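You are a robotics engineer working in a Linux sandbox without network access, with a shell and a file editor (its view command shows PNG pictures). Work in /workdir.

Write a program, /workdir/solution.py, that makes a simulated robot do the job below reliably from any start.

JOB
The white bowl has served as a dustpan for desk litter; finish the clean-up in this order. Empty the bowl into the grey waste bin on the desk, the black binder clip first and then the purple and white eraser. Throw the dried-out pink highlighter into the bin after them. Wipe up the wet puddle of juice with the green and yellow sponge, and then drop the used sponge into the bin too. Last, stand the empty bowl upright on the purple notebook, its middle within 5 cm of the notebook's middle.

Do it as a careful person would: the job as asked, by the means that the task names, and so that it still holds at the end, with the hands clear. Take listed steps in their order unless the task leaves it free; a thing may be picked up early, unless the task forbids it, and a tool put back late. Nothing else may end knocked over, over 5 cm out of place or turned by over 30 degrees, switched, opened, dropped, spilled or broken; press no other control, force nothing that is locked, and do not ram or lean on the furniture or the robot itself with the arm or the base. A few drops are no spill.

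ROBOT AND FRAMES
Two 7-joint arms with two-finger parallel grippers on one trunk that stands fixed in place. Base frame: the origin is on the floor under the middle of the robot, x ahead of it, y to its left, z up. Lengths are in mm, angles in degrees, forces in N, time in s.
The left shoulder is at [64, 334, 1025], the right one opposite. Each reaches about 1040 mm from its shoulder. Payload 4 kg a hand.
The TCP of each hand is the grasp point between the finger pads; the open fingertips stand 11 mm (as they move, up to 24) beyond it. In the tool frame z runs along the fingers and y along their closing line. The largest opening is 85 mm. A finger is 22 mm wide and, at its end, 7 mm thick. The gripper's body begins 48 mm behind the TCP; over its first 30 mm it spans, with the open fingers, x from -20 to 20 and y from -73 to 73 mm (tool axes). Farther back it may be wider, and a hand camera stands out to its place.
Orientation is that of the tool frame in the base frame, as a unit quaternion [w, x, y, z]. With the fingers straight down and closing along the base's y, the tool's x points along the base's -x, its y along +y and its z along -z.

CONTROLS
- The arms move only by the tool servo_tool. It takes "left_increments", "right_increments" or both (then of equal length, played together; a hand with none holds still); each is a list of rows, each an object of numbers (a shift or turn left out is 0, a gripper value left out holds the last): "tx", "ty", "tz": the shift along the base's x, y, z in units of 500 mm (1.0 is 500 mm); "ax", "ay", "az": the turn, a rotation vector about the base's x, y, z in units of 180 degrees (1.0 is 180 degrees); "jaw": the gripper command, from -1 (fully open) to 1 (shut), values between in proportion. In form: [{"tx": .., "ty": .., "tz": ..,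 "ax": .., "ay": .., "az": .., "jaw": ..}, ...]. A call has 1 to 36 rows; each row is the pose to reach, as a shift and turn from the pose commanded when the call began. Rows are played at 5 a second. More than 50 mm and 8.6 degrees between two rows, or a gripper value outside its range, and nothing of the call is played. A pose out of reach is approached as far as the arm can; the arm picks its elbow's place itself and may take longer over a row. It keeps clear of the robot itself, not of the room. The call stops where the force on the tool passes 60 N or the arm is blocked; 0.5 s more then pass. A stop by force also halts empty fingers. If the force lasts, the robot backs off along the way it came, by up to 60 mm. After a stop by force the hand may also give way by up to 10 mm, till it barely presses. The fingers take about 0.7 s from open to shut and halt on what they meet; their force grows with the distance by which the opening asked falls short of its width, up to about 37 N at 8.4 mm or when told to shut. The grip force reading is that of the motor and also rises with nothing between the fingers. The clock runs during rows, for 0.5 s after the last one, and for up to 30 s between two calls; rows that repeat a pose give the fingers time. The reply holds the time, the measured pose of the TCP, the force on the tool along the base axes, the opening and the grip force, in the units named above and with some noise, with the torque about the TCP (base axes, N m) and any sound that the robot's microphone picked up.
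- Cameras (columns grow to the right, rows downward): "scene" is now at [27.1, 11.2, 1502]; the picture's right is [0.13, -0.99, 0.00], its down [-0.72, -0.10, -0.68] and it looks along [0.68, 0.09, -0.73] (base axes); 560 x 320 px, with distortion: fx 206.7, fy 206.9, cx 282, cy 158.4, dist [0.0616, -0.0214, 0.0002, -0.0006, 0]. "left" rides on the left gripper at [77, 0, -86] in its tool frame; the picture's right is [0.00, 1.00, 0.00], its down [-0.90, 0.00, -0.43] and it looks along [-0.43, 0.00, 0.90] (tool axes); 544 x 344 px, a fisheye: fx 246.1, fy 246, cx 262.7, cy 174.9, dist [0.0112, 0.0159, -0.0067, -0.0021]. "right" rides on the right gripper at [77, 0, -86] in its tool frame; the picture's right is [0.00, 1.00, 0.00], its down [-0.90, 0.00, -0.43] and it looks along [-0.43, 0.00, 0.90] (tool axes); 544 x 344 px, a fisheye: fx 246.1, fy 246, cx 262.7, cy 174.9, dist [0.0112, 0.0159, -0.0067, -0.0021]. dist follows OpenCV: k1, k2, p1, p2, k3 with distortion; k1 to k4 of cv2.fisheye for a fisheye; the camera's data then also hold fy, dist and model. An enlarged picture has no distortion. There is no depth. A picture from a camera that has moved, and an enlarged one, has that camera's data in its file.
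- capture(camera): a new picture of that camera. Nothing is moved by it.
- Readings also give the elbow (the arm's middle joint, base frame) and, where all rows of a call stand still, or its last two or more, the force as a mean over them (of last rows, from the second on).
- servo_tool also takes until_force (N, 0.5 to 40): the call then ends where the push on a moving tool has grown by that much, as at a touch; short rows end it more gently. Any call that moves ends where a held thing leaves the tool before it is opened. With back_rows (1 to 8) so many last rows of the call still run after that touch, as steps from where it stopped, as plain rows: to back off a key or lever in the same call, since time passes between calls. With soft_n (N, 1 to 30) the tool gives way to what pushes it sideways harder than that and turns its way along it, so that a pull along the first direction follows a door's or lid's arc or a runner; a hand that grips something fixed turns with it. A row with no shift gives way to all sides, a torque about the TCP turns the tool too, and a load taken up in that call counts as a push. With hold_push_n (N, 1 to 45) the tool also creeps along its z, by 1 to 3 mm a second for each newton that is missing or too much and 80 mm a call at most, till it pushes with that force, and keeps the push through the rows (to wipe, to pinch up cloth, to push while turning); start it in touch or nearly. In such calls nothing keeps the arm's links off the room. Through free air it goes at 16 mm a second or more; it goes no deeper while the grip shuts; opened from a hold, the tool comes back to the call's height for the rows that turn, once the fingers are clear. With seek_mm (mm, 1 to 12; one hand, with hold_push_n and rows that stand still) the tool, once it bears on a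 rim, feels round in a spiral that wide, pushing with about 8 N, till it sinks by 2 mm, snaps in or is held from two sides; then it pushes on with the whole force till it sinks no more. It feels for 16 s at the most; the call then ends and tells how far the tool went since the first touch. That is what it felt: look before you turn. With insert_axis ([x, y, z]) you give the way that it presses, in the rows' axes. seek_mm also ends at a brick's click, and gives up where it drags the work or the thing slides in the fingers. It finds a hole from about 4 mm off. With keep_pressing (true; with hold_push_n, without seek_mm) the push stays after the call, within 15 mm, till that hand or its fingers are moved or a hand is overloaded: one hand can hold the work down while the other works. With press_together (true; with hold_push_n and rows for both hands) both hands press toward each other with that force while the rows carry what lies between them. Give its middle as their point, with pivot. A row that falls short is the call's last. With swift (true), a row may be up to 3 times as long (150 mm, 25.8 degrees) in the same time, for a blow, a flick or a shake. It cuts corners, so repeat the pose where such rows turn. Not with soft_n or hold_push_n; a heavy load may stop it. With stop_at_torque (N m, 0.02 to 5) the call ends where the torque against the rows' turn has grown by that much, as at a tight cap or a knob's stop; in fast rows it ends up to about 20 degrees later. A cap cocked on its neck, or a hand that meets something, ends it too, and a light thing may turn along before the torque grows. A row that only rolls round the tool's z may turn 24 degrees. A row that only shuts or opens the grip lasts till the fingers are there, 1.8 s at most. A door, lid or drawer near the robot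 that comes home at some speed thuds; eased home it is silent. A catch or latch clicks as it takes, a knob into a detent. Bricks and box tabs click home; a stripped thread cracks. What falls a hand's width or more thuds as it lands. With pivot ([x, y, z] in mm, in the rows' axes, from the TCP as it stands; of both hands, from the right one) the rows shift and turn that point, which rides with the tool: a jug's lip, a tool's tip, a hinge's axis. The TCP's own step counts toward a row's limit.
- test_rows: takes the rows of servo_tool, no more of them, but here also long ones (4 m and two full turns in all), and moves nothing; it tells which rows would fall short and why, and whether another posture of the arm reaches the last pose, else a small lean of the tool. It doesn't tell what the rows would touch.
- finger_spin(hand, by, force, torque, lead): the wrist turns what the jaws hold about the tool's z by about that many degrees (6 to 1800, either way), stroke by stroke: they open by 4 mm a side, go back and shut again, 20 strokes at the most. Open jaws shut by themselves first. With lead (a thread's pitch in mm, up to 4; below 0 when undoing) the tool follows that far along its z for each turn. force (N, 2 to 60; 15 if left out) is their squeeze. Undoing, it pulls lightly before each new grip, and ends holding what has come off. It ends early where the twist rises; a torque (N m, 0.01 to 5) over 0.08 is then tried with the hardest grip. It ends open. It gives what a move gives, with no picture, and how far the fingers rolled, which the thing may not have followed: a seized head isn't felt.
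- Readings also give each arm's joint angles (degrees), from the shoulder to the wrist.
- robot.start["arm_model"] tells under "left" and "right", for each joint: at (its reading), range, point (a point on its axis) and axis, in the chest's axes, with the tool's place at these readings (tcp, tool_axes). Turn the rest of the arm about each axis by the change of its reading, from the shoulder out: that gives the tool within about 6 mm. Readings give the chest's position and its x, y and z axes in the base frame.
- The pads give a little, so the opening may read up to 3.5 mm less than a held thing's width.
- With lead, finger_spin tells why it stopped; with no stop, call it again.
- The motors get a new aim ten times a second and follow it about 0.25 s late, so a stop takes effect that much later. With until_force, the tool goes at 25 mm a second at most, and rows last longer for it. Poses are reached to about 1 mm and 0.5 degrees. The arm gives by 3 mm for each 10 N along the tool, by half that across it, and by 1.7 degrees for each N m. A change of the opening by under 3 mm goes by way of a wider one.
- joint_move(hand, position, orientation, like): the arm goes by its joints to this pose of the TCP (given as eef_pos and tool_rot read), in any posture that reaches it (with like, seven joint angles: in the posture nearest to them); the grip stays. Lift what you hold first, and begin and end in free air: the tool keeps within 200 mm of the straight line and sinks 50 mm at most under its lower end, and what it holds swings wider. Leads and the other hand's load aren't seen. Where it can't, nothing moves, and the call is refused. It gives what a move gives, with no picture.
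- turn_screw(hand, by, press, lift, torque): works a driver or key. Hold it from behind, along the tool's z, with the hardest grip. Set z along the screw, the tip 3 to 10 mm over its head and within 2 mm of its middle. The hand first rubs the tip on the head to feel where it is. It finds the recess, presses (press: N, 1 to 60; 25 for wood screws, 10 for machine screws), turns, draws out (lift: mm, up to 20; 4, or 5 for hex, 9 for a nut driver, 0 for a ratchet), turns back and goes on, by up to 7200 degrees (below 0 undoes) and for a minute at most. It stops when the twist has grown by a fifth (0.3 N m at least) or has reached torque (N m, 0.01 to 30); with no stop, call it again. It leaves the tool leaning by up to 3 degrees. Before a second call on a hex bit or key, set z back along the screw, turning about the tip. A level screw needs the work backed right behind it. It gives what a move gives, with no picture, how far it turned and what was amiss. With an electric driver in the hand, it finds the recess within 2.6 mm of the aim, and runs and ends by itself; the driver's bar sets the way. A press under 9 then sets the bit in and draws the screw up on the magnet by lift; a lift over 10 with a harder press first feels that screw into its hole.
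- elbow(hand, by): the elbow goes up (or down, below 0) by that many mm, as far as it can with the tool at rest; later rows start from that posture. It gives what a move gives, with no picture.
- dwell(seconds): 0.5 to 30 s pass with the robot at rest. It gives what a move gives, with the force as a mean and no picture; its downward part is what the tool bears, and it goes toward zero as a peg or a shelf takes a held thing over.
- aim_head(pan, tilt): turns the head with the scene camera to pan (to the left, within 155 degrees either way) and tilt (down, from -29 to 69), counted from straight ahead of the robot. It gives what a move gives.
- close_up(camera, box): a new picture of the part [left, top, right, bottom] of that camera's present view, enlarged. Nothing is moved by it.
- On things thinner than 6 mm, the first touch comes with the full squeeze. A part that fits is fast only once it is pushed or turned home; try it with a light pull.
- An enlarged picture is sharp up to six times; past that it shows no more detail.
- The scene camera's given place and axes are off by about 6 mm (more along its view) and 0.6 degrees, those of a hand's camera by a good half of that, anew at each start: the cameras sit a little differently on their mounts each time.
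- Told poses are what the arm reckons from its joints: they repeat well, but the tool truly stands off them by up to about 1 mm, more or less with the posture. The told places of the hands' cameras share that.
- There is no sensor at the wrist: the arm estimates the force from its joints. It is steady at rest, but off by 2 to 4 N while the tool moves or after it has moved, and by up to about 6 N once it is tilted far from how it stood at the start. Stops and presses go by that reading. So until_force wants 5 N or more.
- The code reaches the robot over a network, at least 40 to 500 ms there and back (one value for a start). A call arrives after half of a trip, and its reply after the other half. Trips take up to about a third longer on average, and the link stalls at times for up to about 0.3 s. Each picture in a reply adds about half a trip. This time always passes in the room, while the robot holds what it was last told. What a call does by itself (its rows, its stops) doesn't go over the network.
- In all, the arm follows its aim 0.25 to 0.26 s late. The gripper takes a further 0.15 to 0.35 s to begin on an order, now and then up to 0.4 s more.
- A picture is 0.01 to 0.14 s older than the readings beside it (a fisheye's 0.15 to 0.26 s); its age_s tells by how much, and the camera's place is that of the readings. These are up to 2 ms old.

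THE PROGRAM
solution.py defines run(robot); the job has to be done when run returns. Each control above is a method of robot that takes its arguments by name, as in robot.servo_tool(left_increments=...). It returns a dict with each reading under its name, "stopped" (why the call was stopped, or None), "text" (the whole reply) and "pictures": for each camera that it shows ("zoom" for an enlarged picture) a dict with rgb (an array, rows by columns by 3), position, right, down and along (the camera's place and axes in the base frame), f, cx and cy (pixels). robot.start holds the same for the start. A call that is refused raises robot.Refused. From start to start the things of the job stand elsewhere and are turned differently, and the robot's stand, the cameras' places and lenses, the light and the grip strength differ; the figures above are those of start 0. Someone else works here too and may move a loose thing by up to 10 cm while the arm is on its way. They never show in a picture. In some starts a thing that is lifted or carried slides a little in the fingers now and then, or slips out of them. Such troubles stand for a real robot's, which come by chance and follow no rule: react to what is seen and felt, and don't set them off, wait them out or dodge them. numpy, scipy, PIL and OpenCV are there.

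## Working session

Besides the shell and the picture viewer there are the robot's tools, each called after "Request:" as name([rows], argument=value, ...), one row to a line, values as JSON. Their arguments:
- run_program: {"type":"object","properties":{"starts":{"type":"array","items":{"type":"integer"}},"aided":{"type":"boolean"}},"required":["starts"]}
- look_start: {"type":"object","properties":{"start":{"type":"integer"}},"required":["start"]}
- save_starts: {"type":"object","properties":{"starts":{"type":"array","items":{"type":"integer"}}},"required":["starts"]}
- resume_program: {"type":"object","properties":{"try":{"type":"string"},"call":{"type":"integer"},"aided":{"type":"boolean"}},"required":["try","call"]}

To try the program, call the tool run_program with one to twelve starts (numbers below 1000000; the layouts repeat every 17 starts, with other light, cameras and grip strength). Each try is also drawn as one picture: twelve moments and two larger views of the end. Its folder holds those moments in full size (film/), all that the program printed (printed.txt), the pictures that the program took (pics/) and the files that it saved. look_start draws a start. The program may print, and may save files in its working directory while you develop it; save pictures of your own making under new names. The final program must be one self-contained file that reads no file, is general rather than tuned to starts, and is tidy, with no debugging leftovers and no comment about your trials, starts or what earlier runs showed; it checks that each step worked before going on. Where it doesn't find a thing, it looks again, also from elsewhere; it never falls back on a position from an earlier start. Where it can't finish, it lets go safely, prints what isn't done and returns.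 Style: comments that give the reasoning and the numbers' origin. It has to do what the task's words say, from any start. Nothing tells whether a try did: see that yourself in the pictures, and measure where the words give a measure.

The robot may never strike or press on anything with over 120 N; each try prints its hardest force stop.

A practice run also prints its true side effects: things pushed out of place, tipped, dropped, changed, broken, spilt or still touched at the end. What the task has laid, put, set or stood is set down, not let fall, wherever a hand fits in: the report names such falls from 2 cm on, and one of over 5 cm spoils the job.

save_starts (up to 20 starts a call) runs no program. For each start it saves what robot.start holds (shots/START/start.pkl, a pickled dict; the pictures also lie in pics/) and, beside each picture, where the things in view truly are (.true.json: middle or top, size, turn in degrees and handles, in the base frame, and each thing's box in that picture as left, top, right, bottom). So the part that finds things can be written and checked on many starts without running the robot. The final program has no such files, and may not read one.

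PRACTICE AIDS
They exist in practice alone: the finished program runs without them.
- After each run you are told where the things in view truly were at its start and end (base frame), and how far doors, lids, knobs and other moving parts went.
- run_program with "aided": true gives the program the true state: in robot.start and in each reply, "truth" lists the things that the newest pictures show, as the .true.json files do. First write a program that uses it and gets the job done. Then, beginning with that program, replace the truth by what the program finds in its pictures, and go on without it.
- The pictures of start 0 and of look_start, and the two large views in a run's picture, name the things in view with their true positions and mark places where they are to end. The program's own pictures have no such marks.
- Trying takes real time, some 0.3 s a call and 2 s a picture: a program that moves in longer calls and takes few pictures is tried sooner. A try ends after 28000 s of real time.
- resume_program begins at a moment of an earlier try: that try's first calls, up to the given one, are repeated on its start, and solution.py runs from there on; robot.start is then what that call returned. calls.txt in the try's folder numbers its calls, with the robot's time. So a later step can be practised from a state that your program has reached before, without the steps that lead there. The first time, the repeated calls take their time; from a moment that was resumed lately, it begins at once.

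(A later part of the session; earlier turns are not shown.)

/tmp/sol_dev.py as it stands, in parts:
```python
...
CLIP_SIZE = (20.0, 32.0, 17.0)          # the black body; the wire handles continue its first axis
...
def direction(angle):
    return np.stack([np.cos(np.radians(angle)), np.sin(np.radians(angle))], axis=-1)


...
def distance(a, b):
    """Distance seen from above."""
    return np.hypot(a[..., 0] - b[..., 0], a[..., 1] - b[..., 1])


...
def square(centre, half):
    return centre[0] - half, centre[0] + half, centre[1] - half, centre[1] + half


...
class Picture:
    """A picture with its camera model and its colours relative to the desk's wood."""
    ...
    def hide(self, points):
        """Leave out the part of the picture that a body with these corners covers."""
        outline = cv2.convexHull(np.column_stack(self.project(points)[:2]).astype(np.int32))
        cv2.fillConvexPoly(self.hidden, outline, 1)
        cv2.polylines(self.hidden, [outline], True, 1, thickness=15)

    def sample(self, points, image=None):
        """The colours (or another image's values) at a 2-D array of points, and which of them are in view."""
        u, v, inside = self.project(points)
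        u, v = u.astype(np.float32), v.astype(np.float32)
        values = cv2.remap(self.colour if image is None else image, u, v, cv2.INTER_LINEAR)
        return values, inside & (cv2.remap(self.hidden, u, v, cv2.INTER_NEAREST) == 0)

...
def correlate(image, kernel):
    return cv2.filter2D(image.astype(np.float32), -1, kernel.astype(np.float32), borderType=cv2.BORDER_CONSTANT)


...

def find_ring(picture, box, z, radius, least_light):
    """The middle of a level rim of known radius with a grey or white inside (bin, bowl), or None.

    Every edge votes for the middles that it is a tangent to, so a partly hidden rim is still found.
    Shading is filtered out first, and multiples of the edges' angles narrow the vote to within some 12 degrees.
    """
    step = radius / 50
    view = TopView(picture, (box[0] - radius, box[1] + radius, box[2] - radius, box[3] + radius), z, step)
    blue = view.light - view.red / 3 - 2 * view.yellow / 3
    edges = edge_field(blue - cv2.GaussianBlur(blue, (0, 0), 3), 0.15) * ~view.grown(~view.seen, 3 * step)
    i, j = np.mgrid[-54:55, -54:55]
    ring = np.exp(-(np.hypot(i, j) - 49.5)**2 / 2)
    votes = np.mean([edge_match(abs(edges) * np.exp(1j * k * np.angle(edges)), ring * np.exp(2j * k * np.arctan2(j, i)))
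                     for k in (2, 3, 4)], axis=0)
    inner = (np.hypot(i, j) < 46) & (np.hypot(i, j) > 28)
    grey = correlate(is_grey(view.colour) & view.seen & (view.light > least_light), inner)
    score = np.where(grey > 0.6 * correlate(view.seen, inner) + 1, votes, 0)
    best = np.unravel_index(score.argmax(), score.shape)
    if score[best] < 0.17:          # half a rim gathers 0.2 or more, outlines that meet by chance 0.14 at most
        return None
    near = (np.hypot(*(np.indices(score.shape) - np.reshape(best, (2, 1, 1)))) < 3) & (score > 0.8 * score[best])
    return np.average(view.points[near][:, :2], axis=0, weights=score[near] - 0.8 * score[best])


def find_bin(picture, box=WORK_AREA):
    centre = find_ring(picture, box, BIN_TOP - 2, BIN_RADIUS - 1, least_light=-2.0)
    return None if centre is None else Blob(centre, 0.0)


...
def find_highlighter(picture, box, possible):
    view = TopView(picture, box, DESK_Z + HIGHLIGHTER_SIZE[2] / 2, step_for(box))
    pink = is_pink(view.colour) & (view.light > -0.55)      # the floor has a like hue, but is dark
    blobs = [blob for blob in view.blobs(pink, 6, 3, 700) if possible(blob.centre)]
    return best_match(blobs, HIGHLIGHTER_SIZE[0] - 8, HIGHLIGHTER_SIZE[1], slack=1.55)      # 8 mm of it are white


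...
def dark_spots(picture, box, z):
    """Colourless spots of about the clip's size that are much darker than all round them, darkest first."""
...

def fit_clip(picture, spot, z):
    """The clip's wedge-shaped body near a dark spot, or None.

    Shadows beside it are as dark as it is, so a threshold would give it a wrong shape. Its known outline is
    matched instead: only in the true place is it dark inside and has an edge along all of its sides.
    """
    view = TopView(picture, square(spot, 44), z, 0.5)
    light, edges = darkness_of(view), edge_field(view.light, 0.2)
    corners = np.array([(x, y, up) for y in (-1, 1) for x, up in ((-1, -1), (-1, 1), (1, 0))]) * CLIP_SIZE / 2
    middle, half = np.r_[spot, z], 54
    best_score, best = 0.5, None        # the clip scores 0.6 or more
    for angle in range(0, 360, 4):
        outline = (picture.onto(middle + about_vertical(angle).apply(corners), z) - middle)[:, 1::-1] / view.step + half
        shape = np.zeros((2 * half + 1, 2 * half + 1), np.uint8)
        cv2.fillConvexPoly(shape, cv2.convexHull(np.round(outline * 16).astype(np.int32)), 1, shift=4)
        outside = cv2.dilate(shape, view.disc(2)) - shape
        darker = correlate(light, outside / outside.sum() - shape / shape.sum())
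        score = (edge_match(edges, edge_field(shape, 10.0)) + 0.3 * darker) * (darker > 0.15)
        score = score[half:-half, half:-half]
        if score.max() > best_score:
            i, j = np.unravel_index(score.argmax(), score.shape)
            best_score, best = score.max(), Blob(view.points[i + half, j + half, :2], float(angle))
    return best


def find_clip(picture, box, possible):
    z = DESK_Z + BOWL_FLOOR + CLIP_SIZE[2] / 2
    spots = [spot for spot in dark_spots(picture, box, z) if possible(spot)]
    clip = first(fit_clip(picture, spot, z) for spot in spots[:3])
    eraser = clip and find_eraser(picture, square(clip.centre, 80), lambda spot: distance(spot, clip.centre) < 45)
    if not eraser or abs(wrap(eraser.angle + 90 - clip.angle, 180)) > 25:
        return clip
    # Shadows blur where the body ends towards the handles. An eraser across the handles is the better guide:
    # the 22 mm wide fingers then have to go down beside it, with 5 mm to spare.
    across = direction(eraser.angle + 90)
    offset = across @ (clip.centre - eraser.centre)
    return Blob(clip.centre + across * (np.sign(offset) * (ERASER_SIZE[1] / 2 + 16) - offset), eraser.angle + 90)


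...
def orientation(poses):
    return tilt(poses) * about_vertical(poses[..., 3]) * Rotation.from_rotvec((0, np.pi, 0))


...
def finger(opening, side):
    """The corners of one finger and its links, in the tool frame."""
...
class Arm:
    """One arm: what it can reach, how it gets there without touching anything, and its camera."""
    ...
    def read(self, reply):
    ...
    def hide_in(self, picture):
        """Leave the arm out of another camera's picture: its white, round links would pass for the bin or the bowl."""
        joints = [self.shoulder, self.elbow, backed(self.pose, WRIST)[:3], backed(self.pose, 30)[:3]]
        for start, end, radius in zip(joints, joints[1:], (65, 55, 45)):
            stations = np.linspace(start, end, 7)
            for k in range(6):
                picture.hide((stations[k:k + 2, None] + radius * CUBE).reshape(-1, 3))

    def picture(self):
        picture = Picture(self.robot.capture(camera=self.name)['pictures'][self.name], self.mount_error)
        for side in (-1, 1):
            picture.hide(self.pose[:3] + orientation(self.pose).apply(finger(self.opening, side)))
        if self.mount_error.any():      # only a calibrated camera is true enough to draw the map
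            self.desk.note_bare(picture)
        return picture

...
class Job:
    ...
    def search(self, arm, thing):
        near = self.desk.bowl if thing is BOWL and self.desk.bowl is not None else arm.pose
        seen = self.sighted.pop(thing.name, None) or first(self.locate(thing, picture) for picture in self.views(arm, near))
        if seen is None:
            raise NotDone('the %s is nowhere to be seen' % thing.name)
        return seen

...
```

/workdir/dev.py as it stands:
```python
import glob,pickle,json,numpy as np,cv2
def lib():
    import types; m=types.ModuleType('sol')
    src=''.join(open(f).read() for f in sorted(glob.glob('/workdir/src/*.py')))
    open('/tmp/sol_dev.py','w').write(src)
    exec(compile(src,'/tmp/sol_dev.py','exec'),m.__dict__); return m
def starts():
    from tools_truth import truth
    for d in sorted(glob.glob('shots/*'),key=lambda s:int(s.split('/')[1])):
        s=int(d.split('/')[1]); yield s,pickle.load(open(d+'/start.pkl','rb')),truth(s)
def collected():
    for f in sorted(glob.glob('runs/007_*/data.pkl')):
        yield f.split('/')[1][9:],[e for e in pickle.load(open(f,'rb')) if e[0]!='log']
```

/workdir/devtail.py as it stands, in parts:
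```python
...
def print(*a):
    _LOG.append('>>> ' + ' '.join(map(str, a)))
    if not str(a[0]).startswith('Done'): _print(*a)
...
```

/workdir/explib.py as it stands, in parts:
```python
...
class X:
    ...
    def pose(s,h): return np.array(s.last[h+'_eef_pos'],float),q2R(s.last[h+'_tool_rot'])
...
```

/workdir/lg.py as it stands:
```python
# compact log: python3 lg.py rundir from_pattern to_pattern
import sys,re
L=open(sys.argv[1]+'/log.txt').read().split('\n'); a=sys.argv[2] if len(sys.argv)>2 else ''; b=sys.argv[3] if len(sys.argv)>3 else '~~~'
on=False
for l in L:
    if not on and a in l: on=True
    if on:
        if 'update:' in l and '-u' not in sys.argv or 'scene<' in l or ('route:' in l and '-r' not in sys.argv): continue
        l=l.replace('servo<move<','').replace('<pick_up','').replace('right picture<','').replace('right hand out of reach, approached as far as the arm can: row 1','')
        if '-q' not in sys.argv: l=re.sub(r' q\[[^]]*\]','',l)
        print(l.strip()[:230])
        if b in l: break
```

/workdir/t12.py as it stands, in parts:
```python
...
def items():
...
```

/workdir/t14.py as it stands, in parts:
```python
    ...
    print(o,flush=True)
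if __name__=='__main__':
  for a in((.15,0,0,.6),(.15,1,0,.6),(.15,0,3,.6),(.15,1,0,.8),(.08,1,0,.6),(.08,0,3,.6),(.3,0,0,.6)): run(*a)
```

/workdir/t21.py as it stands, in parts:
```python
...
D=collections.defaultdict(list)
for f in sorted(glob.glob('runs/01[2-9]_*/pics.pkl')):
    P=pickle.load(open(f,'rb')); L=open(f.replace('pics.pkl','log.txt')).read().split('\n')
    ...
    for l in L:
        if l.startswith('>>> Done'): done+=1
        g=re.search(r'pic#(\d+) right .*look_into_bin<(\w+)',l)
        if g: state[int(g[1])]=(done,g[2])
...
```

View /workdir/view/b.png

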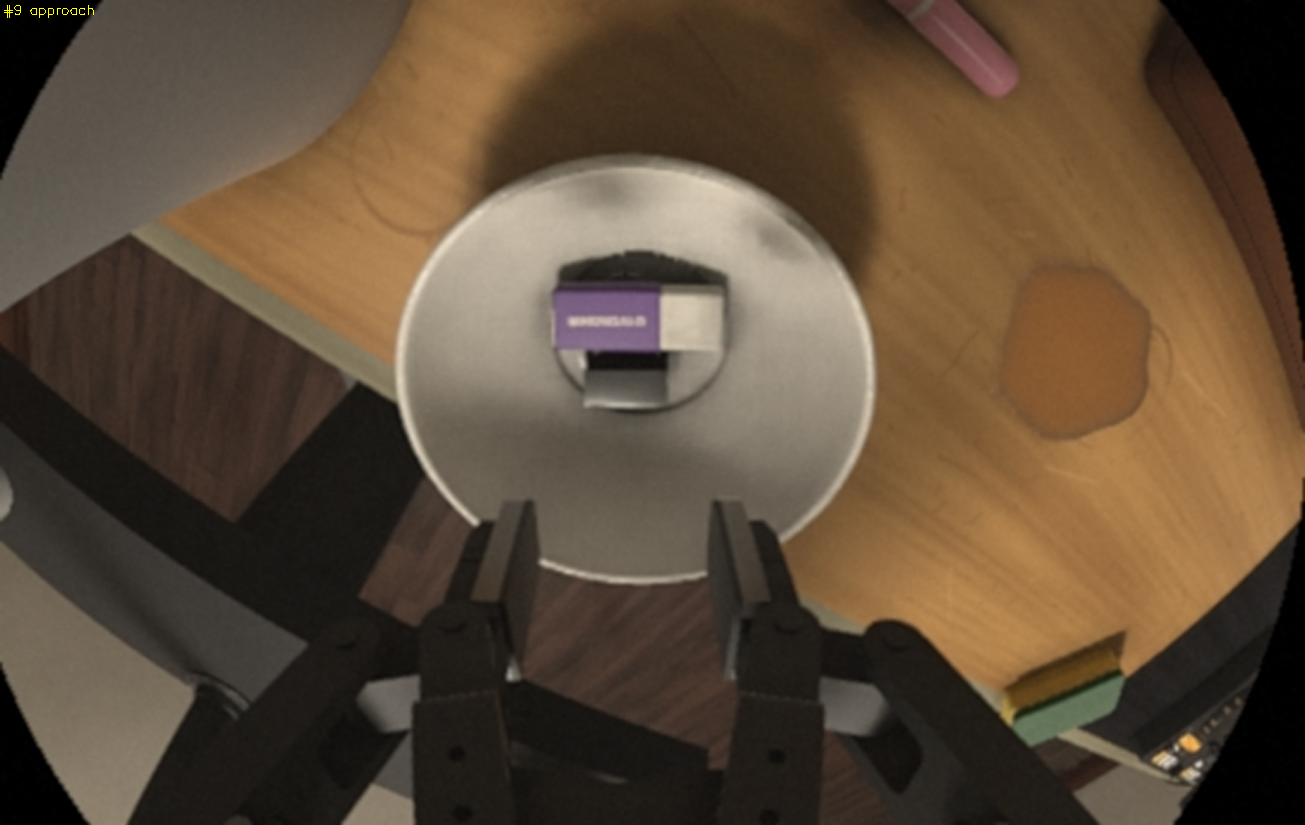

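View /workdir/view/a.png

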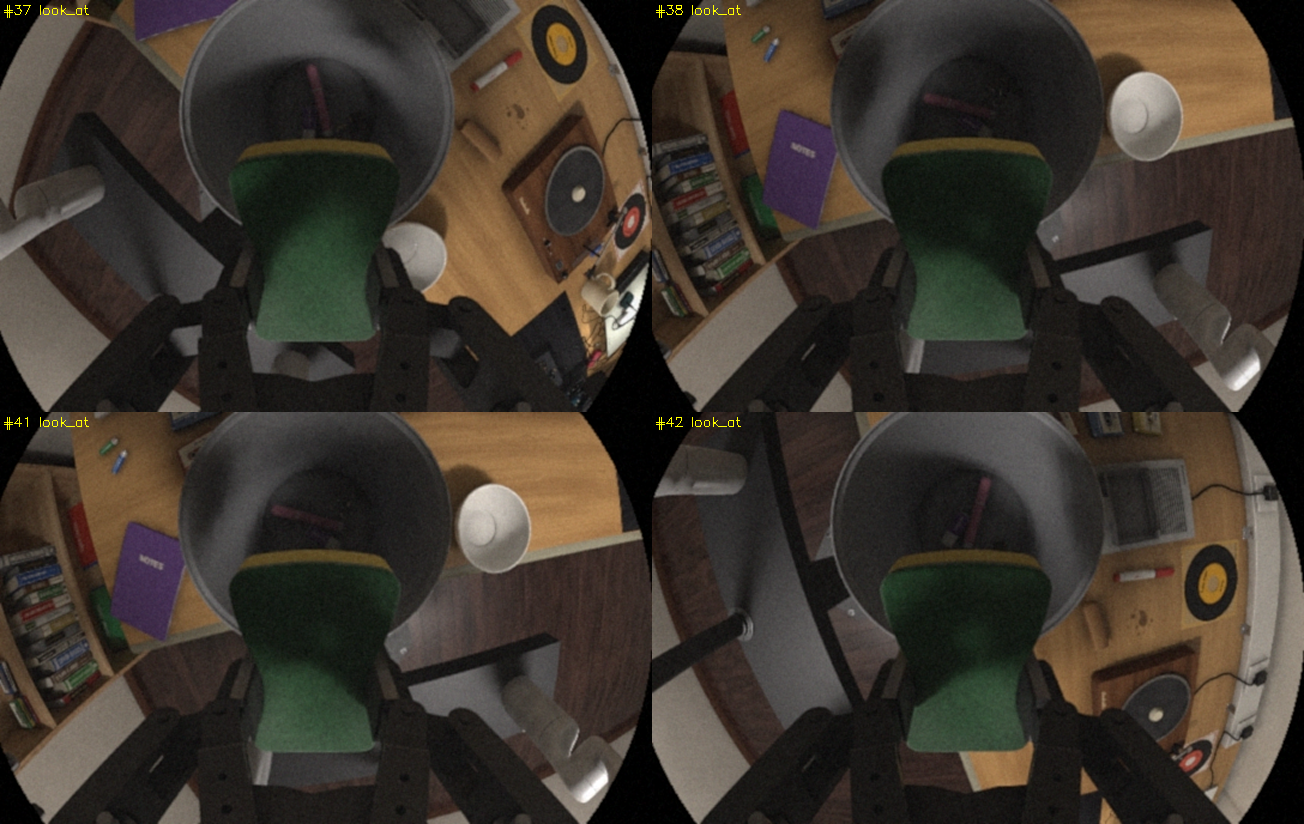

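```bash
cd /workdir && ls runs/017_start303; cat > t22.py <<'E'
import glob,pickle,re,numpy as np,cv2,sys
from dev import lib
m=lib()
src=open('/tmp/sol_dev.py').read()
a=src.index('def fit_clip'); b=src.index('def find_clip')
exec(src[a:b].replace('best_score, best = 0.5, None','best_score, best = 0.0, None').replace('    return best\n','    return best_score, best\n').replace('def fit_clip','def fit2'),m.__dict__)
def cases(pattern='runs/01[2-9]_*/pics.pkl'):
    for f in sorted(glob.glob(pattern)):
        L=open(f.replace('pics.pkl','log.txt')).read().split('\n')
        g=[re.search(r'survey: err \[([^]]*)\]',l) for l in L]; g=[x for x in g if x]
        if not g: continue
        err=np.array(g[0][1].split(),float); P=pickle.load(open(f,'rb')); bowl=None; last=None
        for l in L:
            x=re.search(r'update: bin \[.*\] bowl \[([^]]*)\]',l)
            if x: bowl=np.array(x[1].split(),float)
            x=re.search(r'pic#(\d+) right',l)
            if x: last=int(x[1])
            x=re.search(r'locate: binder clip (.*)',l)
            if x: yield f.split('/')[1],last,P[last],err,bowl,x[1]
if __name__=='__main__':
  for name,i,p,err,bowl,res in cases():
    pic=m.Picture(p[3],err); z=m.DESK_Z+m.BOWL_FLOOR+m.CLIP_SIZE[2]/2
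    spots=[s for s in m.dark_spots(pic,m.square(bowl,120),z) if m.distance(s,bowl)<63]
    fits=[m.fit2(pic,s,z) for s in spots[:4]]
    print(name,i,p[2].split('<')[1][:6],res,'|',' '.join('%.2f@%s'%(s,(b.centre-bowl).round().astype(int)) if b else '-' for s,b in fits))
E
python3 t22.py 2>&1 | cut -c1-130
```

```text
calls.txt
film
film.png
log.txt
pics
pics.pkl
printed.txt
solution.py
014_start221 5 survey [482 -121] a167  | 0.93@[-12   7]
014_start221 9 approa [480 -119] a166  | 1.00@[-14   9] 0.55@[24 10]
014_start223 5 survey [476 -246] a180  | 0.77@[12 -6]
014_start223 9 approa [474 -244] a178  | 0.71@[24 -5]
014_start226 5 survey [458 -158] a259  | 0.89@[ -6 -14]
014_start226 9 approa [458 -158] a258  | 0.71@[ -6 -13]
014_start227 8 survey [602 -162] a112  | 0.90@[  2 -16]
014_start227 12 approa [603 -164] a114  | 0.88@[  3 -18]
014_start228 5 survey [517 -148] a146  | 0.77@[  8 -11]
014_start228 9 approa [517 -148] a148  | 0.64@[  8 -10] 0.50@[-12  72]
014_start229 5 survey [464 -159] a268  | 0.91@[ 6 14]
014_start229 9 approa [464 -161] a264  | 0.65@[ 7 18]
014_start231 5 survey [529 -158] a187  | 0.74@[-14   4]
014_start231 9 approa [528 -158] a187  | 0.95@[-16   2] 0.54@[20 17]
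014_start233 5 survey [502 -191] a186  | 0.86@[-15   2]
014_start233 9 approa [501 -191] a185  | 0.83@[-12   3] 0.53@[20 16]
015_start228 5 survey [517 -150] a146  | 0.74@[  8 -12]
015_start228 9 approa [517 -148] a144  | 0.71@[  9 -12] 0.51@[-12  72]
015_start233 5 survey [501 -192] a186  | 0.81@[-14   2]
015_start233 9 approa [500 -191] a186  | 0.84@[-14   4] 0.59@[21 17]
015_start235 5 survey [513 -145] a213  | 0.66@[-12  -2]
015_start235 9 approa [510 -147] a213  | 0.86@[-13  -2] 0.49@[12 20]
015_start242 5 survey [570 -133] a269  | 0.89@[ -4 -16] 0.89@[ -4 -16]
015_start242 9 approa [571 -135] a270  | 0.80@[ -4 -12]
015_start247 5 survey [546 -73] a171  | 0.67@[12 -8]
015_start247 9 approa [544 -72] a169  | 0.62@[22 -8]
015_start249 5 survey [519 -135] a267  | 0.82@[ -4 -14]
015_start249 9 approa [520 -137] a268  | 0.79@[ -4 -17]
015_start250 5 survey [502 -189] a184  | 0.87@[-15   3]
015_start250 9 approa [500 -189] a187  | 0.80@[-14   4] 0.53@[20 18]
016_start239 5 survey [497 -344] a97  | 0.99@[ 4 14]
016_start239 9 approa [499 -342] a95  | 1.05@[ 4 16]
016_start251 5 survey [570 -186] a268  | 0.80@[ -4 -15]
016_start251 9 approa [570 -187] a269  | 0.88@[ -4 -14]
016_start252 5 survey [510 -144] a212  | 0.75@[-15  -4]
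016_start252 9 approa [509 -145] a214  | 0.95@[-12  -3] 0.54@[13 21]
016_start253 5 survey [526 -139] a270  | 0.83@[ -4 -15]
016_start253 9 approa [527 -138] a270  | 0.71@[ -4 -14]
016_start254 5 survey [559 -126] a95  | 0.97@[ 4 16] 0.30@[-40 -13]
016_start254 9 approa [559 -127] a95  | 0.61@[ 4 16]
016_start254 10 look_a [555 -118] a105  | 0.88@[ 0 28]
016_start254 12 approa [555 -116] a104  | 0.86@[ 0 26]
016_start256 5 survey [498 -344] a96  | 0.86@[ 2 16]
016_start256 9 approa [498 -344] a94  | 0.77@[ 2 15]
016_start256 10 look_a [497 -343] a270  | 0.80@[ 0 24]
016_start256 12 approa [496 -344] a270  | 0.71@[ 0 23]
016_start257 5 survey [478 -246] a180  | 0.82@[12 -6]
016_start257 9 approa [477 -246] a177  | 0.70@[22 -5]
016_start257 10 look_a [480 -238] a180  | 0.64@[14  3]
016_start257 12 approa [479 -236] a184  | 0.80@[24  4]
016_start258 5 survey [422 -124] a270  | 0.98@[ 6 15]
016_start258 9 approa [422 -122] a270  | 1.03@[ 6 17]
017_start300 5 survey [520 -135] a268  | 0.91@[ -4 -14]
017_start300 9 approa [521 -136] a90  | 0.80@[ -4 -13]
017_start301 5 survey [500 -189] a187  | 0.83@[-14   3]
017_start301 9 approa [498 -189] a187  | 0.79@[-14   4] 0.54@[21 18]
017_start302 5 survey [568 -183] a270  | 0.88@[ -5 -16]
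017_start302 9 approa [570 -186] a270  | 0.76@[ -4 -12]
017_start303 5 survey [511 -144] a214  | 0.73@[-14  -4]
017_start303 9 approa [551 -110] a214  | 0.54@[12 20] 0.86@[-12  -4]
017_start304 5 survey [526 -140] a90  | 0.92@[ -4 -15]
017_start304 9 approa [526 -139] a270  | 0.74@[ -4 -15]
017_start305 5 survey [556 -126] a96  | 1.01@[ 4 14]
017_start305 9 approa [557 -128] a96  | 0.71@[ 3 15]
017_start306 5 survey [481 -121] a167  | 0.94@[-12   8]
017_start306 9 approa [478 -119] a167  | 1.02@[-11   8] 0.60@[25 10]
017_start307 5 survey [497 -343] a97  | 0.96@[ 3 14]
017_start307 9 approa [499 -340] a95  | 1.02@[ 5 16]
017_start308 5 survey [478 -245] a180  | 0.80@[14 -4]
017_start308 9 approa [477 -245] a180  | 0.68@[22 -5] 0.65@[10 -7]
017_start309 5 survey [422 -123] a270  | 1.01@[ 6 16]
017_start309 9 approa [423 -120] a270  | 1.10@[ 6 17] 0.22@[-13 -31]
017_start310 5 survey [570 -136] a268  | 0.82@[ -4 -14]
017_start310 9 approa [570 -135] a270  | 0.69@[ -4 -16]
017_start310 10 look_a [593 -124] a161  | 0.63@[15 -2]
017_start310 12 approa [592 -122] a160  | 0.80@[23 -4]
017_start311 5 survey [457 -156] a260  | 0.78@[ -7 -13]
017_start311 9 approa [458 -156] a261  | 0.75@[ -6 -12]
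```

```bash
cd /workdir && cat > t23.py <<'E'
import glob,pickle,re,numpy as np,cv2,sys
from dev import lib
m=lib()
src=open('/tmp/sol_dev.py').read()
a=src.index('def find_ring'); b=src.index('def find_bin')
exec(src[a:b].replace('def find_ring','def ring2').replace('    if score[best] <','    i2=np.unravel_index(votes.argmax(),votes.shape); return score[best], votes.max(), grey[i2]/correlate(view.seen, inner)[i2]\n    if score[best] <'),m.__dict__)
R=[]
for f in sorted(glob.glob('runs/01[4-9]_*/pics.pkl')):
    P=pickle.load(open(f,'rb')); L=open(f.replace('pics.pkl','log.txt')).read().split('\n')
    done=0
    for l in L:
        if l.startswith('>>> Done'): done+=1
        x=re.search(r'update: bin \[([^]]*)\]',l)
        if x: b=np.array(x[1].split(),float)
        g=re.search(r'pic#(\d+) right .*look_into_bin<(\w+)',l)
        if g:
            pic=m.Picture(P[int(g[1])][3])
            r=m.ring2(pic,m.square(b,130),m.BIN_TOP-2,119,-2.0); R.append((done,g[2],*r))
            if r[0]<0.24: print(f[5:17],g[1],done,g[2],np.round(r,2))
import collections
D=collections.defaultdict(list)
for r in R: D[r[:2]].append(r[2:])
for k,v in sorted(D.items()): print(k,len(v),np.min(v,0).round(2),np.median(v,0).round(2))
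E
python3 t23.py; python3 - <<'E'
import glob,pickle,cv2,numpy as np
ims=[]
for f in sorted(glob.glob('/workdir/runs/017_*/pics.pkl')):
    for n,c,who,p,_ in pickle.load(open(f,'rb')):
        if who.startswith('picture<shed'): ims.append(p['rgb'][40:300,130:400,::-1])
while len(ims)%6: ims.append(ims[0]*0)
cv2.imwrite('/workdir/view/a.png',np.vstack([np.hstack(ims[i:i+6]) for i in range(0,len(ims),6)]))
E
```

```text
014_start221 46 5 throw_away [0.2  0.2  0.66]
014_start223 36 5 throw_away [0.22 0.22 0.67]
014_start226 22 3 throw_away [0.24 0.24 0.93]
014_start226 33 5 throw_away [0.21 0.21 0.72]
014_start227 39 5 throw_away [0.14 0.14 0.65]
014_start228 7 0 survey [0.09 0.11 0.22]
014_start228 12 1 throw_away [0.09 0.11 0.34]
014_start228 13 1 landed_in_bin [0.07 0.1  0.35]
014_start228 17 2 throw_away [0.09 0.09 0.62]
014_start228 18 2 landed_in_bin [0.07 0.11 0.39]
014_start228 22 3 throw_away [0.07 0.09 0.34]
014_start228 23 3 landed_in_bin [0.08 0.1  0.05]
014_start228 35 5 throw_away [0.09 0.1  0.58]
014_start228 37 5 landed_in_bin [0.07 0.1  0.31]
014_start229 36 5 throw_away [0.18 0.18 0.69]
014_start231 12 1 throw_away [0.23 0.23 1.  ]
015_start228 35 5 throw_away [0.19 0.19 0.71]
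015_start233 36 5 throw_away [0.16 0.16 0.69]
015_start233 37 5 throw_away [0.22 0.22 0.68]
015_start235 12 1 throw_away [0.22 0.22 0.99]
015_start235 33 5 throw_away [0.18 0.18 0.73]
015_start242 36 5 throw_away [0.22 0.22 0.7 ]
015_start247 38 5 throw_away [0.22 0.22 0.7 ]
015_start249 12 1 throw_away [0.23 0.23 1.  ]
015_start249 36 5 throw_away [0.2  0.2  0.68]
015_start250 22 3 throw_away [0.18 0.18 0.93]
015_start250 33 5 throw_away [0.23 0.23 0.72]
016_start251 36 5 throw_away [0.18 0.18 0.7 ]
016_start252 12 1 throw_away [0.2  0.2  0.99]
016_start252 36 5 throw_away [0.19 0.19 0.71]
016_start253 33 5 throw_away [0.23 0.23 0.81]
016_start254 20 2 throw_away [0.21 0.21 0.95]
016_start254 25 3 throw_away [0.24 0.24 0.93]
016_start257 20 2 throw_away [0.22 0.22 0.94]
016_start257 25 3 throw_away [0.19 0.19 0.93]
016_start257 40 5 throw_away [0.18 0.18 0.71]
016_start258 12 1 throw_away [0.18 0.18 1.  ]
016_start258 37 5 throw_away [0.2  0.2  0.71]
017_start300 36 5 throw_away [0.22 0.22 0.68]
017_start301 12 1 throw_away [0.24 0.24 1.  ]
017_start301 39 5 throw_away [0.22 0.22 0.69]
017_start303 7 0 survey [0.24 0.24 1.  ]
017_start304 36 5 throw_away [0.18 0.18 0.66]
017_start305 12 1 throw_away [0.24 0.24 1.  ]
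017_start305 36 5 throw_away [0.21 0.21 0.67]
017_start306 17 2 throw_away [0.23 0.23 0.95]
017_start306 36 5 throw_away [0.18 0.18 0.7 ]
017_start308 12 1 throw_away [0.23 0.23 1.  ]
017_start308 17 2 throw_away [0.18 0.18 0.95]
017_start308 23 3 throw_away [0.21 0.21 0.93]
017_start308 37 5 throw_away [0.14 0.14 0.69]
017_start308 38 5 throw_away [0.1  0.1  0.69]
017_start308 41 5 throw_away [0.08 0.08 0.69]
017_start308 42 5 throw_away [0.18 0.18 0.69]
017_start309 12 1 throw_away [0.21 0.21 1.  ]
017_start309 36 5 throw_away [0.15 0.15 0.68]
017_start309 37 5 throw_away [0.18 0.18 0.68]
017_start310 39 5 throw_away [0.15 0.15 0.69]
017_start310 40 5 throw_away [0.23 0.23 0.68]
017_start311 22 3 throw_away [0.23 0.23 0.93]
017_start311 33 5 throw_away [0.23 0.23 0.7 ]
(0, 'survey') 35 [0.09 0.11 0.22] [0.35 0.35 1.  ]
(1, 'landed_in_bin') 34 [0.07 0.1  0.35] [0.38 0.38 1.  ]
(1, 'throw_away') 35 [0.09 0.11 0.34] [0.26 0.26 1.  ]
(2, 'landed_in_bin') 34 [0.07 0.11 0.39] [0.37 0.37 1.  ]
(2, 'throw_away') 35 [0.09 0.09 0.62] [0.28 0.28 0.95]
(3, 'landed_in_bin') 33 [0.08 0.1  0.05] [0.41 0.41 1.  ]
(3, 'throw_away') 34 [0.07 0.09 0.34] [0.28 0.28 0.93]
(5, 'landed_in_bin') 34 [0.07 0.1  0.31] [0.4 0.4 1. ]
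(5, 'throw_away') 39 [0.08 0.08 0.58] [0.2  0.2  0.69]
```

View /workdir/view/a.png

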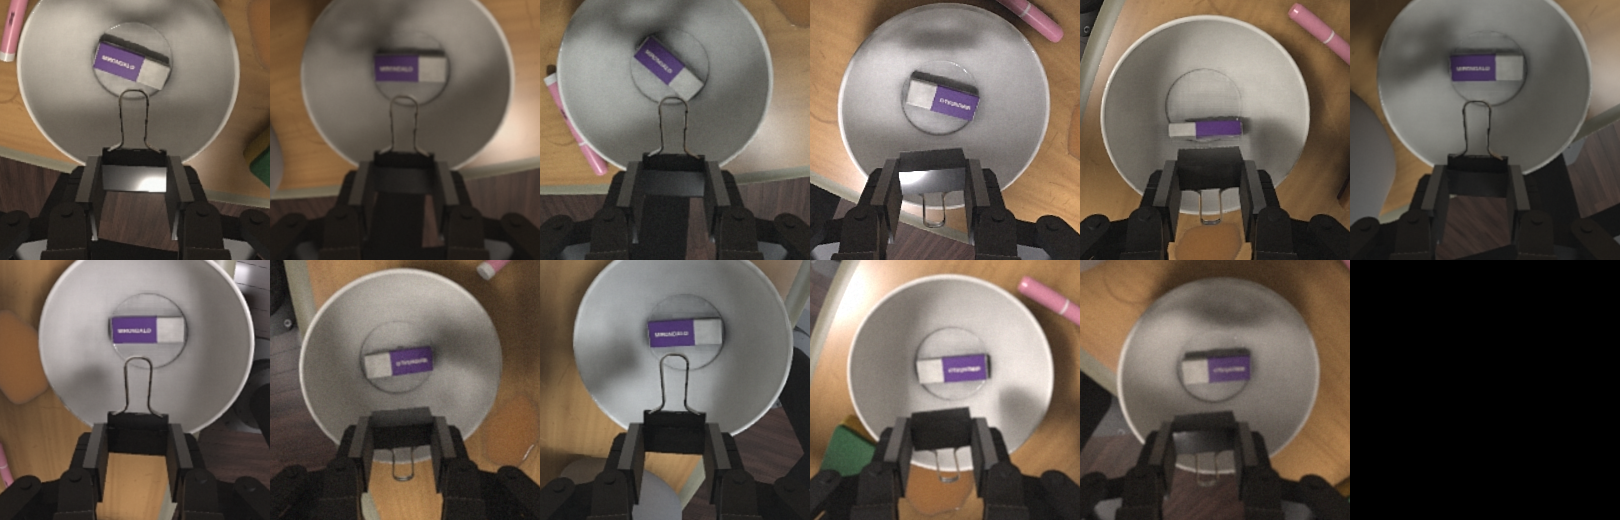

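```bash
cd /workdir && python3 lg.py runs/017_start306 'pic#0' '~~~' -u -r | grep -v "^[0-9]* pic" | cut -c1-190 | awk 'NR<200' | grep -n "gaps\|update" | awk '{k=$0; sub(/^[0-9]+:/,"",k); if (k!=p) print; p=k}' | cut -c1-200
```

```text
1:route: [380 400 1170 60 0.0 0.0] gaps [409 inf 142 349]
4:route: [493 -130 1076 -20 0.0 0.0] gaps [247 303 60 255]
6:update: bin [517 99] bowl [494 -131]
7:route: [494 -131 1076 -110 0.0 0.0] gaps [247 inf 56 255]
9:update: bin [517 99] bowl [491 -128]
10:route: [491 -128 1076 -200 0.0 0.0] gaps [247 inf 53 255]
12:update: bin [522 101] bowl [495 -125]
13:route: [495 -125 1076 -290 0.0 0.0] gaps [246 inf 55 254]
15:update: bin [522 101] bowl [497 -129]
16:update: bin [522 101] bowl [494 -128]
21:route: [474 100 1159 -200 -14.0 0.0] gaps [253 275 60 261]
23:update: bin [523 90] bowl [495 -130]
26:best_grasp: [481 -124 789 -193 -0.0 -7.0] gaps [2.8 inf 54 66]
27:route: [481 -136 1135 -193 -0.0 -7.0] [481 -136 889 -193 -0.0 -7.0] gaps [54 311 38 92]
29:update: bin [523 90] bowl [495 -130]
30:update: bin [523 90] bowl [493 -127]
32:best_grasp: [480 -121 789 -193 3.5 -6.1] gaps [2.9 inf 49 61]
39:update: bin [523 90] bowl [494 -127]
42:route: [456 -166 1135 -213 1.2 -6.9] [465 59 1165 -153 -6.1 -3.5] gaps [60 300 40 98]
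44:update: bin [519 100] bowl [495 -130]
45:route: [517 99 1080 -153 -6.1 -3.5] gaps [296 228 26 236]
48:route: [477 76 1158 -153 -12.1 -7.0] gaps [332 264 62 272]
50:update: bin [524 102] bowl [495 -130]
53:best_grasp: [500 -127 785 -122 0.0 0.0] gaps [2.1 inf 23 56]
54:route: [489 -226 1135 -122 0.0 0.0] [500 -127 885 -122 0.0 0.0] gaps [56 252 23 84]
56:update: bin [524 102] bowl [495 -130]
57:update: bin [524 102] bowl [493 -129]
59:best_grasp: [499 -128 787 -120 0.0 0.0] gaps [2.4 inf 23 56]
63:update: bin [524 102] bowl [493 -129]
64:route: [488 -228 1135 -120 0.1 0.1] [490 45 1165 -120 -3.5 -6.1] gaps [57 235 28 100]
66:update: bin [523 106] bowl [493 -129]
67:route: [516 99 1080 -121 -7.0 0.0] gaps [299 231 29 239]
70:route: [499 64 1158 -120 -7.0 -12.1] gaps [330 262 60 270]
72:update: bin [525 101] bowl [493 -129]
75:best_grasp: [639 -135 778 -90 0.0 0.0] gaps [4.0 14.5 55 60]
76:route: [639 -135 1135 -90 -9.5 -3.2] [639 -135 878 -90 0.0 0.0] gaps [117 49 47 99]
78:update: bin [525 101] bowl [493 -129]
81:best_grasp: [640 -138 778 -90 0.0 0.0] gaps [4.0 14.7 58 60]
85:update: bin [525 101] bowl [493 -129]
86:route: [640 -138 1135 -90 -9.6 -2.7] [492 44 1165 -120 -3.5 -6.1] gaps [120 56 49 74]
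88:update: bin [522 105] bowl [493 -129]
89:route: [520 105 1080 -120 -7.0 0.0] gaps [298 230 28 238]
92:route: [498 63 1158 -120 -7.0 -12.1] gaps [329 261 59 269]
94:update: bin [524 101] bowl [493 -129]
97:best_grasp: [478 -509 781 -61 0.0 0.0] gaps [19.0 188 377 28]
98:route: [478 -509 881 -61 0.0 0.0] gaps [120 124 58 60]
100:update: bin [524 101] bowl [493 -129]
103:best_grasp: [476 -509 781 -60 0.0 0.0] gaps [19.0 188 377 28]
107:route: [623 -368 985 -61 3.5 -6.1] gaps [106 132 266 46]
109:update: bin [524 101] bowl [493 -129]
113:route: [637 -354 1135 -60 -5.0 0.2] [625 -306 826 -60 0.0 0.0] gaps [45 86 210 -4.0]
123:route: [622 -368 985 -61 3.5 -6.1] gaps [97 98 217 37]
125:update: bin [524 101] bowl [493 -129]
129:route: [605 -354 1135 -135 0.0 0.0] [605 -354 826 -135 0.0 0.0] gaps [45 93 241 -15.0]
135:route: [644 -406 986 -45 3.5 -6.1] gaps [91 102 264 31]
137:update: bin [524 101] bowl [493 -129]
141:route: [501 40 1166 -106 -3.5 -6.1] gaps [205 149 56 145]
143:update: bin [525 102] bowl [493 -129]
144:route: [523 102 1080 -106 -7.0 0.0] gaps [294 226 24 234]
147:route: [500 60 1159 -105 -7.0 -12.1] gaps [328 260 58 268]
149:update: bin [525 100] bowl [493 -129]
152:route: [300 -620 1150 -140 0.0 0.0] gaps [325 321 123 329]
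154:route: [516 -89 1078 60 7.0 12.1] gaps [247 254 45 255]
156:update: bin [525 100] bowl [496 -126]
158:best_grasp: [433 -90 811 60 -17.3 10.0] gaps [30 inf 39 70]
159:route: [404 -73 1135 60 -17.3 10.0] [404 -73 905 60 -17.3 10.0] gaps [127 62 34 86]
161:update: bin [525 100] bowl [496 -126]
162:update: bin [525 100] bowl [498 -125]
164:best_grasp: [435 -89 811 60 -17.3 10.0] gaps [30 inf 37 70]
168:update: bin [525 100] bowl None
169:route: [414 -135 1135 60 -17.6 10.0] [499 457 1135 135 -14.1 -14.1] [506 358 874 135 -14.1 -14.1] gaps [63 inf 23 100]
172:update: bin [525 100] bowl None
176:route: [539 454 1062 135 -7.0 12.1] gaps [156 inf 29 100]
180:route: [300 -620 1150 -140 0.0 0.0] gaps [389 inf 431 329]
182:route: [380 400 1170 60 0.0 0.0] gaps [306 inf 151 246]
```

```bash
cd /workdir && cat > t24.py <<'E'
import glob,pickle,re,numpy as np,cv2,sys,collections
from dev import lib
m=lib()
T={300:(525,150),301:(487,81),302:(537,154),303:(575,100),304:(489,120),306:(525,100),307:(524,52),308:(525,50),309:(422,141),310:(575,150),311:(520,89)}
def cases():
  for s,t in T.items():
    f=f'runs/017_start{s}/pics.pkl'; P=pickle.load(open(f,'rb')); L=open(f.replace('pics.pkl','log.txt')).read()
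    g=re.search(r'survey: err \[([^]]*)\] scene \[([^]]*)\]',L); err,se=[np.array(x.split(),float) for x in g.groups()]
    for i,(n,c,who,p,rd) in enumerate(P):
        if c=='left' or i<7: continue
        pic=m.Picture(p,err if c=='right' else se)
        if c=='scene':
            for name in ('left','right'):
                a=m.Arm(type('R',(),{'start':rd}),name,None); a.hide_in(pic)
        else:
            a=m.Arm(type('R',(),{'start':rd}),'right',None)
            for side in (-1,1): pic.hide(a.pose[:3]+m.orientation(a.pose).apply(m.finger(a.opening,side)))
        yield s,i,c,'<'.join(who.split('<')[1:4]),pic,np.array(t,float)
if __name__=='__main__':
    D=collections.defaultdict(list); prof=[]
    for s,i,c,who,pic,t in cases():
        b=m.find_bin(pic,m.square(t,130)); D[c,who].append(np.nan if not b else m.distance(b.centre,t))
        if 'landed' in who and len(prof)<400:
            r=np.arange(95,135,.5); flat=t+m.direction(np.arange(0,360,2))[:,None]*r[:,None]
            v,seen=pic.sample(np.dstack([flat,np.full(flat.shape[:2],m.BIN_TOP-2)])); prof.append(v[...,2]*seen)
    for k,v in sorted(D.items()):
        v=np.array(v); print(k,len(v),'missed',np.isnan(v).sum(),'med %.1f max %.1f'%(np.nanmedian(v),np.nanmax(v)) if not np.isnan(v).all() else '')
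    im=np.hstack(prof[::4]); cv2.imwrite('view/a.png',cv2.resize(np.clip((im+2)*100,0,255).astype(np.uint8),None,fx=2,fy=3))
E
python3 t24.py
```

```text
('right', 'approach<pick_up') 43 missed 43 
('right', 'holding<check_grip<pick_up') 20 missed 20 
('right', 'holding<check_grip<throw_away') 10 missed 0 med 6.0 max 11.9
('right', 'holding<check_grip<wipe') 18 missed 18 
('right', 'holding<recover') 1 missed 1 
('right', 'look_at<check_puddle<wipe') 28 missed 28 
('right', 'look_at<look_into_bin<landed_in_bin') 40 missed 0 med 2.1 max 7.4
('right', 'look_at<look_into_bin<survey') 11 missed 0 med 4.5 max 9.9
('right', 'look_at<look_into_bin<throw_away') 46 missed 6 med 5.0 max 9.9
('right', 'look_at<views<first') 2 missed 1 med 0.9 max 0.9
('right', 'shed<pick_up') 10 missed 10 
('scene', 'watch<approach<pick_up') 53 missed 10 med 3.1 max 7.1
('scene', 'watch<hold_over_notebook<stand_bowl') 20 missed 10 med 3.3 max 4.8
('scene', 'watch<throw_away') 41 missed 0 med 2.9 max 7.1
('scene', 'watch<wipe') 18 missed 0 med 3.4 max 6.7
```

View /workdir/view/a.png

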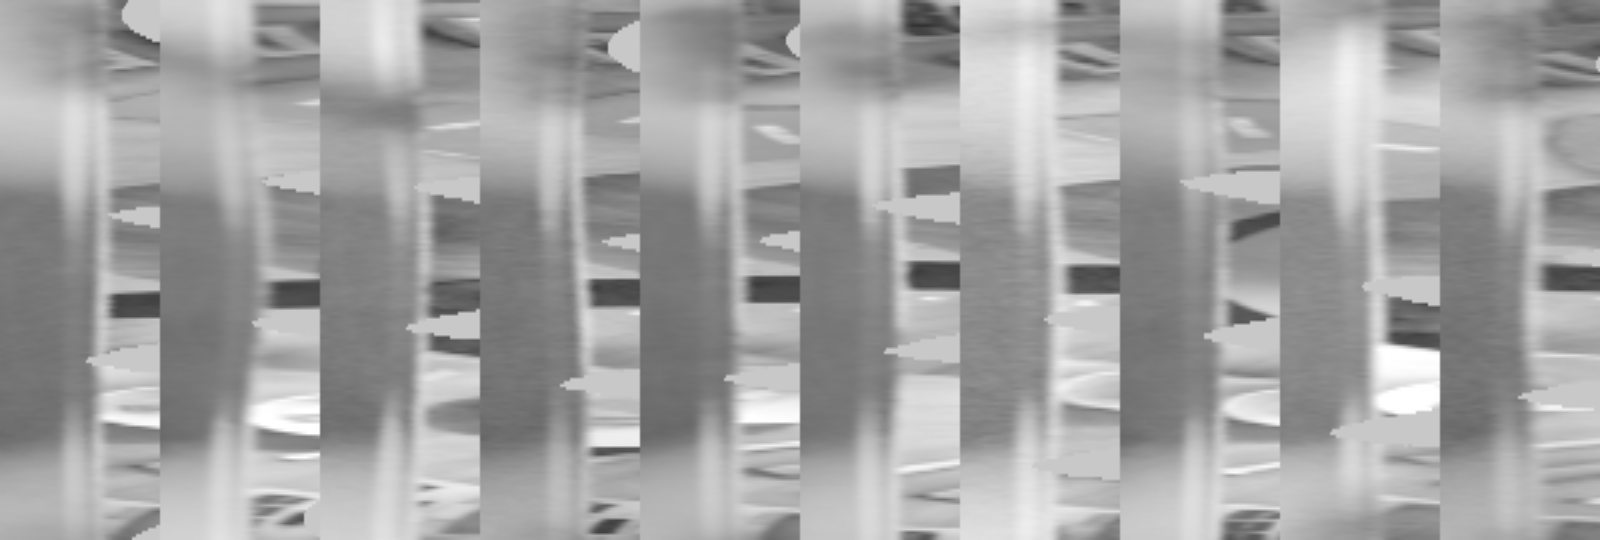

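```bash
cd /workdir && cat > t25.py <<'E'
from t24 import *
src=open('/tmp/sol_dev.py').read()
a=src.index('def find_ring'); b=src.index('def find_bin')
exec(src[a:b].replace('def find_ring','def ring2').replace("- 0.8 * score[best])\n","- 0.8 * score[best]), score[best]\n"),m.__dict__)
C=[c for c in cases() if 'look_into' in c[3] or c[3]=='watch<throw_away']
for R in (119,121,122,123,124,125):
    D=collections.defaultdict(list)
    for s,i,c,who,pic,t in C:
        b=m.ring2(pic,m.square(t,30),m.BIN_TOP-2,R,-2.0); D[who[-12:]+c[0]].append((np.nan,np.nan) if not b else (m.distance(b[0],t),b[1]))
    print(R,' | '.join('%s miss %d med %.1f max %.1f sc %.2f'%(k,np.isnan(np.array(v)[:,0]).sum(),np.nanmedian(v,0)[0],np.nanmax(v,0)[0],np.nanmedian(v,0)[1]) for k,v in sorted(D.items())))
E
python3 t25.py
```

```text
119 anded_in_binr miss 0 med 2.1 max 7.4 sc 0.36 | h<throw_aways miss 0 med 2.9 max 7.1 sc 0.37 | n<throw_awayr miss 6 med 5.0 max 9.8 sc 0.22 | o_bin<surveyr miss 0 med 4.5 max 9.9 sc 0.30
121 anded_in_binr miss 0 med 1.3 max 11.2 sc 0.34 | h<throw_aways miss 0 med 4.4 max 9.0 sc 0.35 | n<throw_awayr miss 11 med 2.0 max 12.2 sc 0.22 | o_bin<surveyr miss 0 med 2.2 max 12.1 sc 0.27
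122 anded_in_binr miss 0 med 1.3 max 15.2 sc 0.31 | h<throw_aways miss 0 med 5.3 max 9.8 sc 0.34 | n<throw_awayr miss 15 med 1.7 max 13.4 sc 0.21 | o_bin<surveyr miss 0 med 6.7 max 13.3 sc 0.25
123 anded_in_binr miss 0 med 2.3 max 16.2 sc 0.29 | h<throw_aways miss 0 med 6.3 max 10.5 sc 0.33 | n<throw_awayr miss 18 med 2.5 max 14.5 sc 0.20 | o_bin<surveyr miss 0 med 11.0 max 15.7 sc 0.23
124 anded_in_binr miss 0 med 3.8 max 17.0 sc 0.25 | h<throw_aways miss 0 med 6.5 max 11.4 sc 0.30 | n<throw_awayr miss 23 med 4.3 max 16.5 sc 0.19 | o_bin<surveyr miss 0 med 12.9 max 16.9 sc 0.22
125 anded_in_binr miss 0 med 9.1 max 18.2 sc 0.24 | h<throw_aways miss 0 med 6.8 max 12.0 sc 0.27 | n<throw_awayr miss 29 med 7.4 max 16.5 sc 0.18 | o_bin<surveyr miss 0 med 15.5 max 17.6 sc 0.21
```

```bash
cd /workdir && cat > t25.py <<'E'
from t24 import *
import itertools,time
from scipy import ndimage
def refine(picture, centre, cap=0.04):
    radii, spokes = np.arange(105.0, 129), m.direction(np.arange(0, 360, 4))
    def sharpness(middle):
        flat = middle + spokes[:, None] * radii[:, None]
        colours, seen = picture.sample(np.dstack([flat, np.full(flat.shape[:2], m.BIN_TOP - 2)]))
        edges = np.minimum(np.linalg.norm(np.diff(colours, axis=1), axis=-1), cap) * seen.all(axis=1, keepdims=True)
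        return edges.mean(axis=0).var()
    return max(centre + np.array(list(itertools.product(range(-10, 11, 2), repeat=2))), key=sharpness)
def refine2(picture, centre):
    # outermost end of the grey
    radii, spokes = np.arange(105.0, 136,.5), m.direction(np.arange(0, 360, 4))
    flat = centre + spokes[:, None] * radii[:, None]
    colours, seen = picture.sample(np.dstack([flat, np.full(flat.shape[:2], m.BIN_TOP - 2)]))
    hue=colours[...,:2]; hue=np.linalg.norm(ndimage.gaussian_filter1d(hue,2,axis=1,order=1,mode='nearest'),axis=-1)
    ok=seen.all(axis=1)&(hue.max(axis=1)>0.012)
    pts=(centre+spokes*radii[hue.argmax(axis=1)][:,None])[ok]
    fit=m.optimize.least_squares(lambda c: m.distance(pts,c)-121.5,centre,loss='cauchy',f_scale=1.0)
    return fit.x
C=[c for c in cases() if 'look_into' in c[3] or c[3]=='watch<throw_away' or c[3]=='holding<check_grip<throw_away']
B=[m.find_bin(c[4],m.square(c[5],30)) for c in C]
for name,fn in (('none',lambda p,c:c),('conc.04',refine),('conc.1',lambda p,c:refine(p,c,.1)),('hue',refine2)):
    D=collections.defaultdict(list); t0=time.time()
    for (s,i,c,who,pic,t),b in zip(C,B):
        if b: D[who[-14:]+c[0]].append(m.distance(fn(pic,b.centre),t))
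    print(name,'%.2fs'%((time.time()-t0)/len(C)),' | '.join('%s med %.1f max %.1f'%(k,np.median(v),np.max(v)) for k,v in sorted(D.items())))
E
python3 t25.py
```

```text
none 0.00s <landed_in_binr med 2.1 max 7.4 | bin<throw_awayr med 5.0 max 9.8 | nto_bin<surveyr med 4.5 max 9.9 | rip<throw_awayr med 6.0 max 11.8 | tch<throw_aways med 2.9 max 7.1
conc.04 0.02s <landed_in_binr med 1.3 max 3.0 | bin<throw_awayr med 1.3 max 4.2 | nto_bin<surveyr med 1.1 max 2.7 | rip<throw_awayr med 2.4 max 6.5 | tch<throw_aways med 3.6 max 11.5
conc.1 0.02s <landed_in_binr med 1.3 max 2.9 | bin<throw_awayr med 1.2 max 3.1 | nto_bin<surveyr med 1.3 max 3.1 | rip<throw_awayr med 1.9 max 3.7 | tch<throw_aways med 3.6 max 11.5
hue 0.00s <landed_in_binr med 1.2 max 4.1 | bin<throw_awayr med 1.4 max 3.4 | nto_bin<surveyr med 1.0 max 3.1 | rip<throw_awayr med 2.6 max 3.5 | tch<throw_aways med 4.2 max 11.1
```

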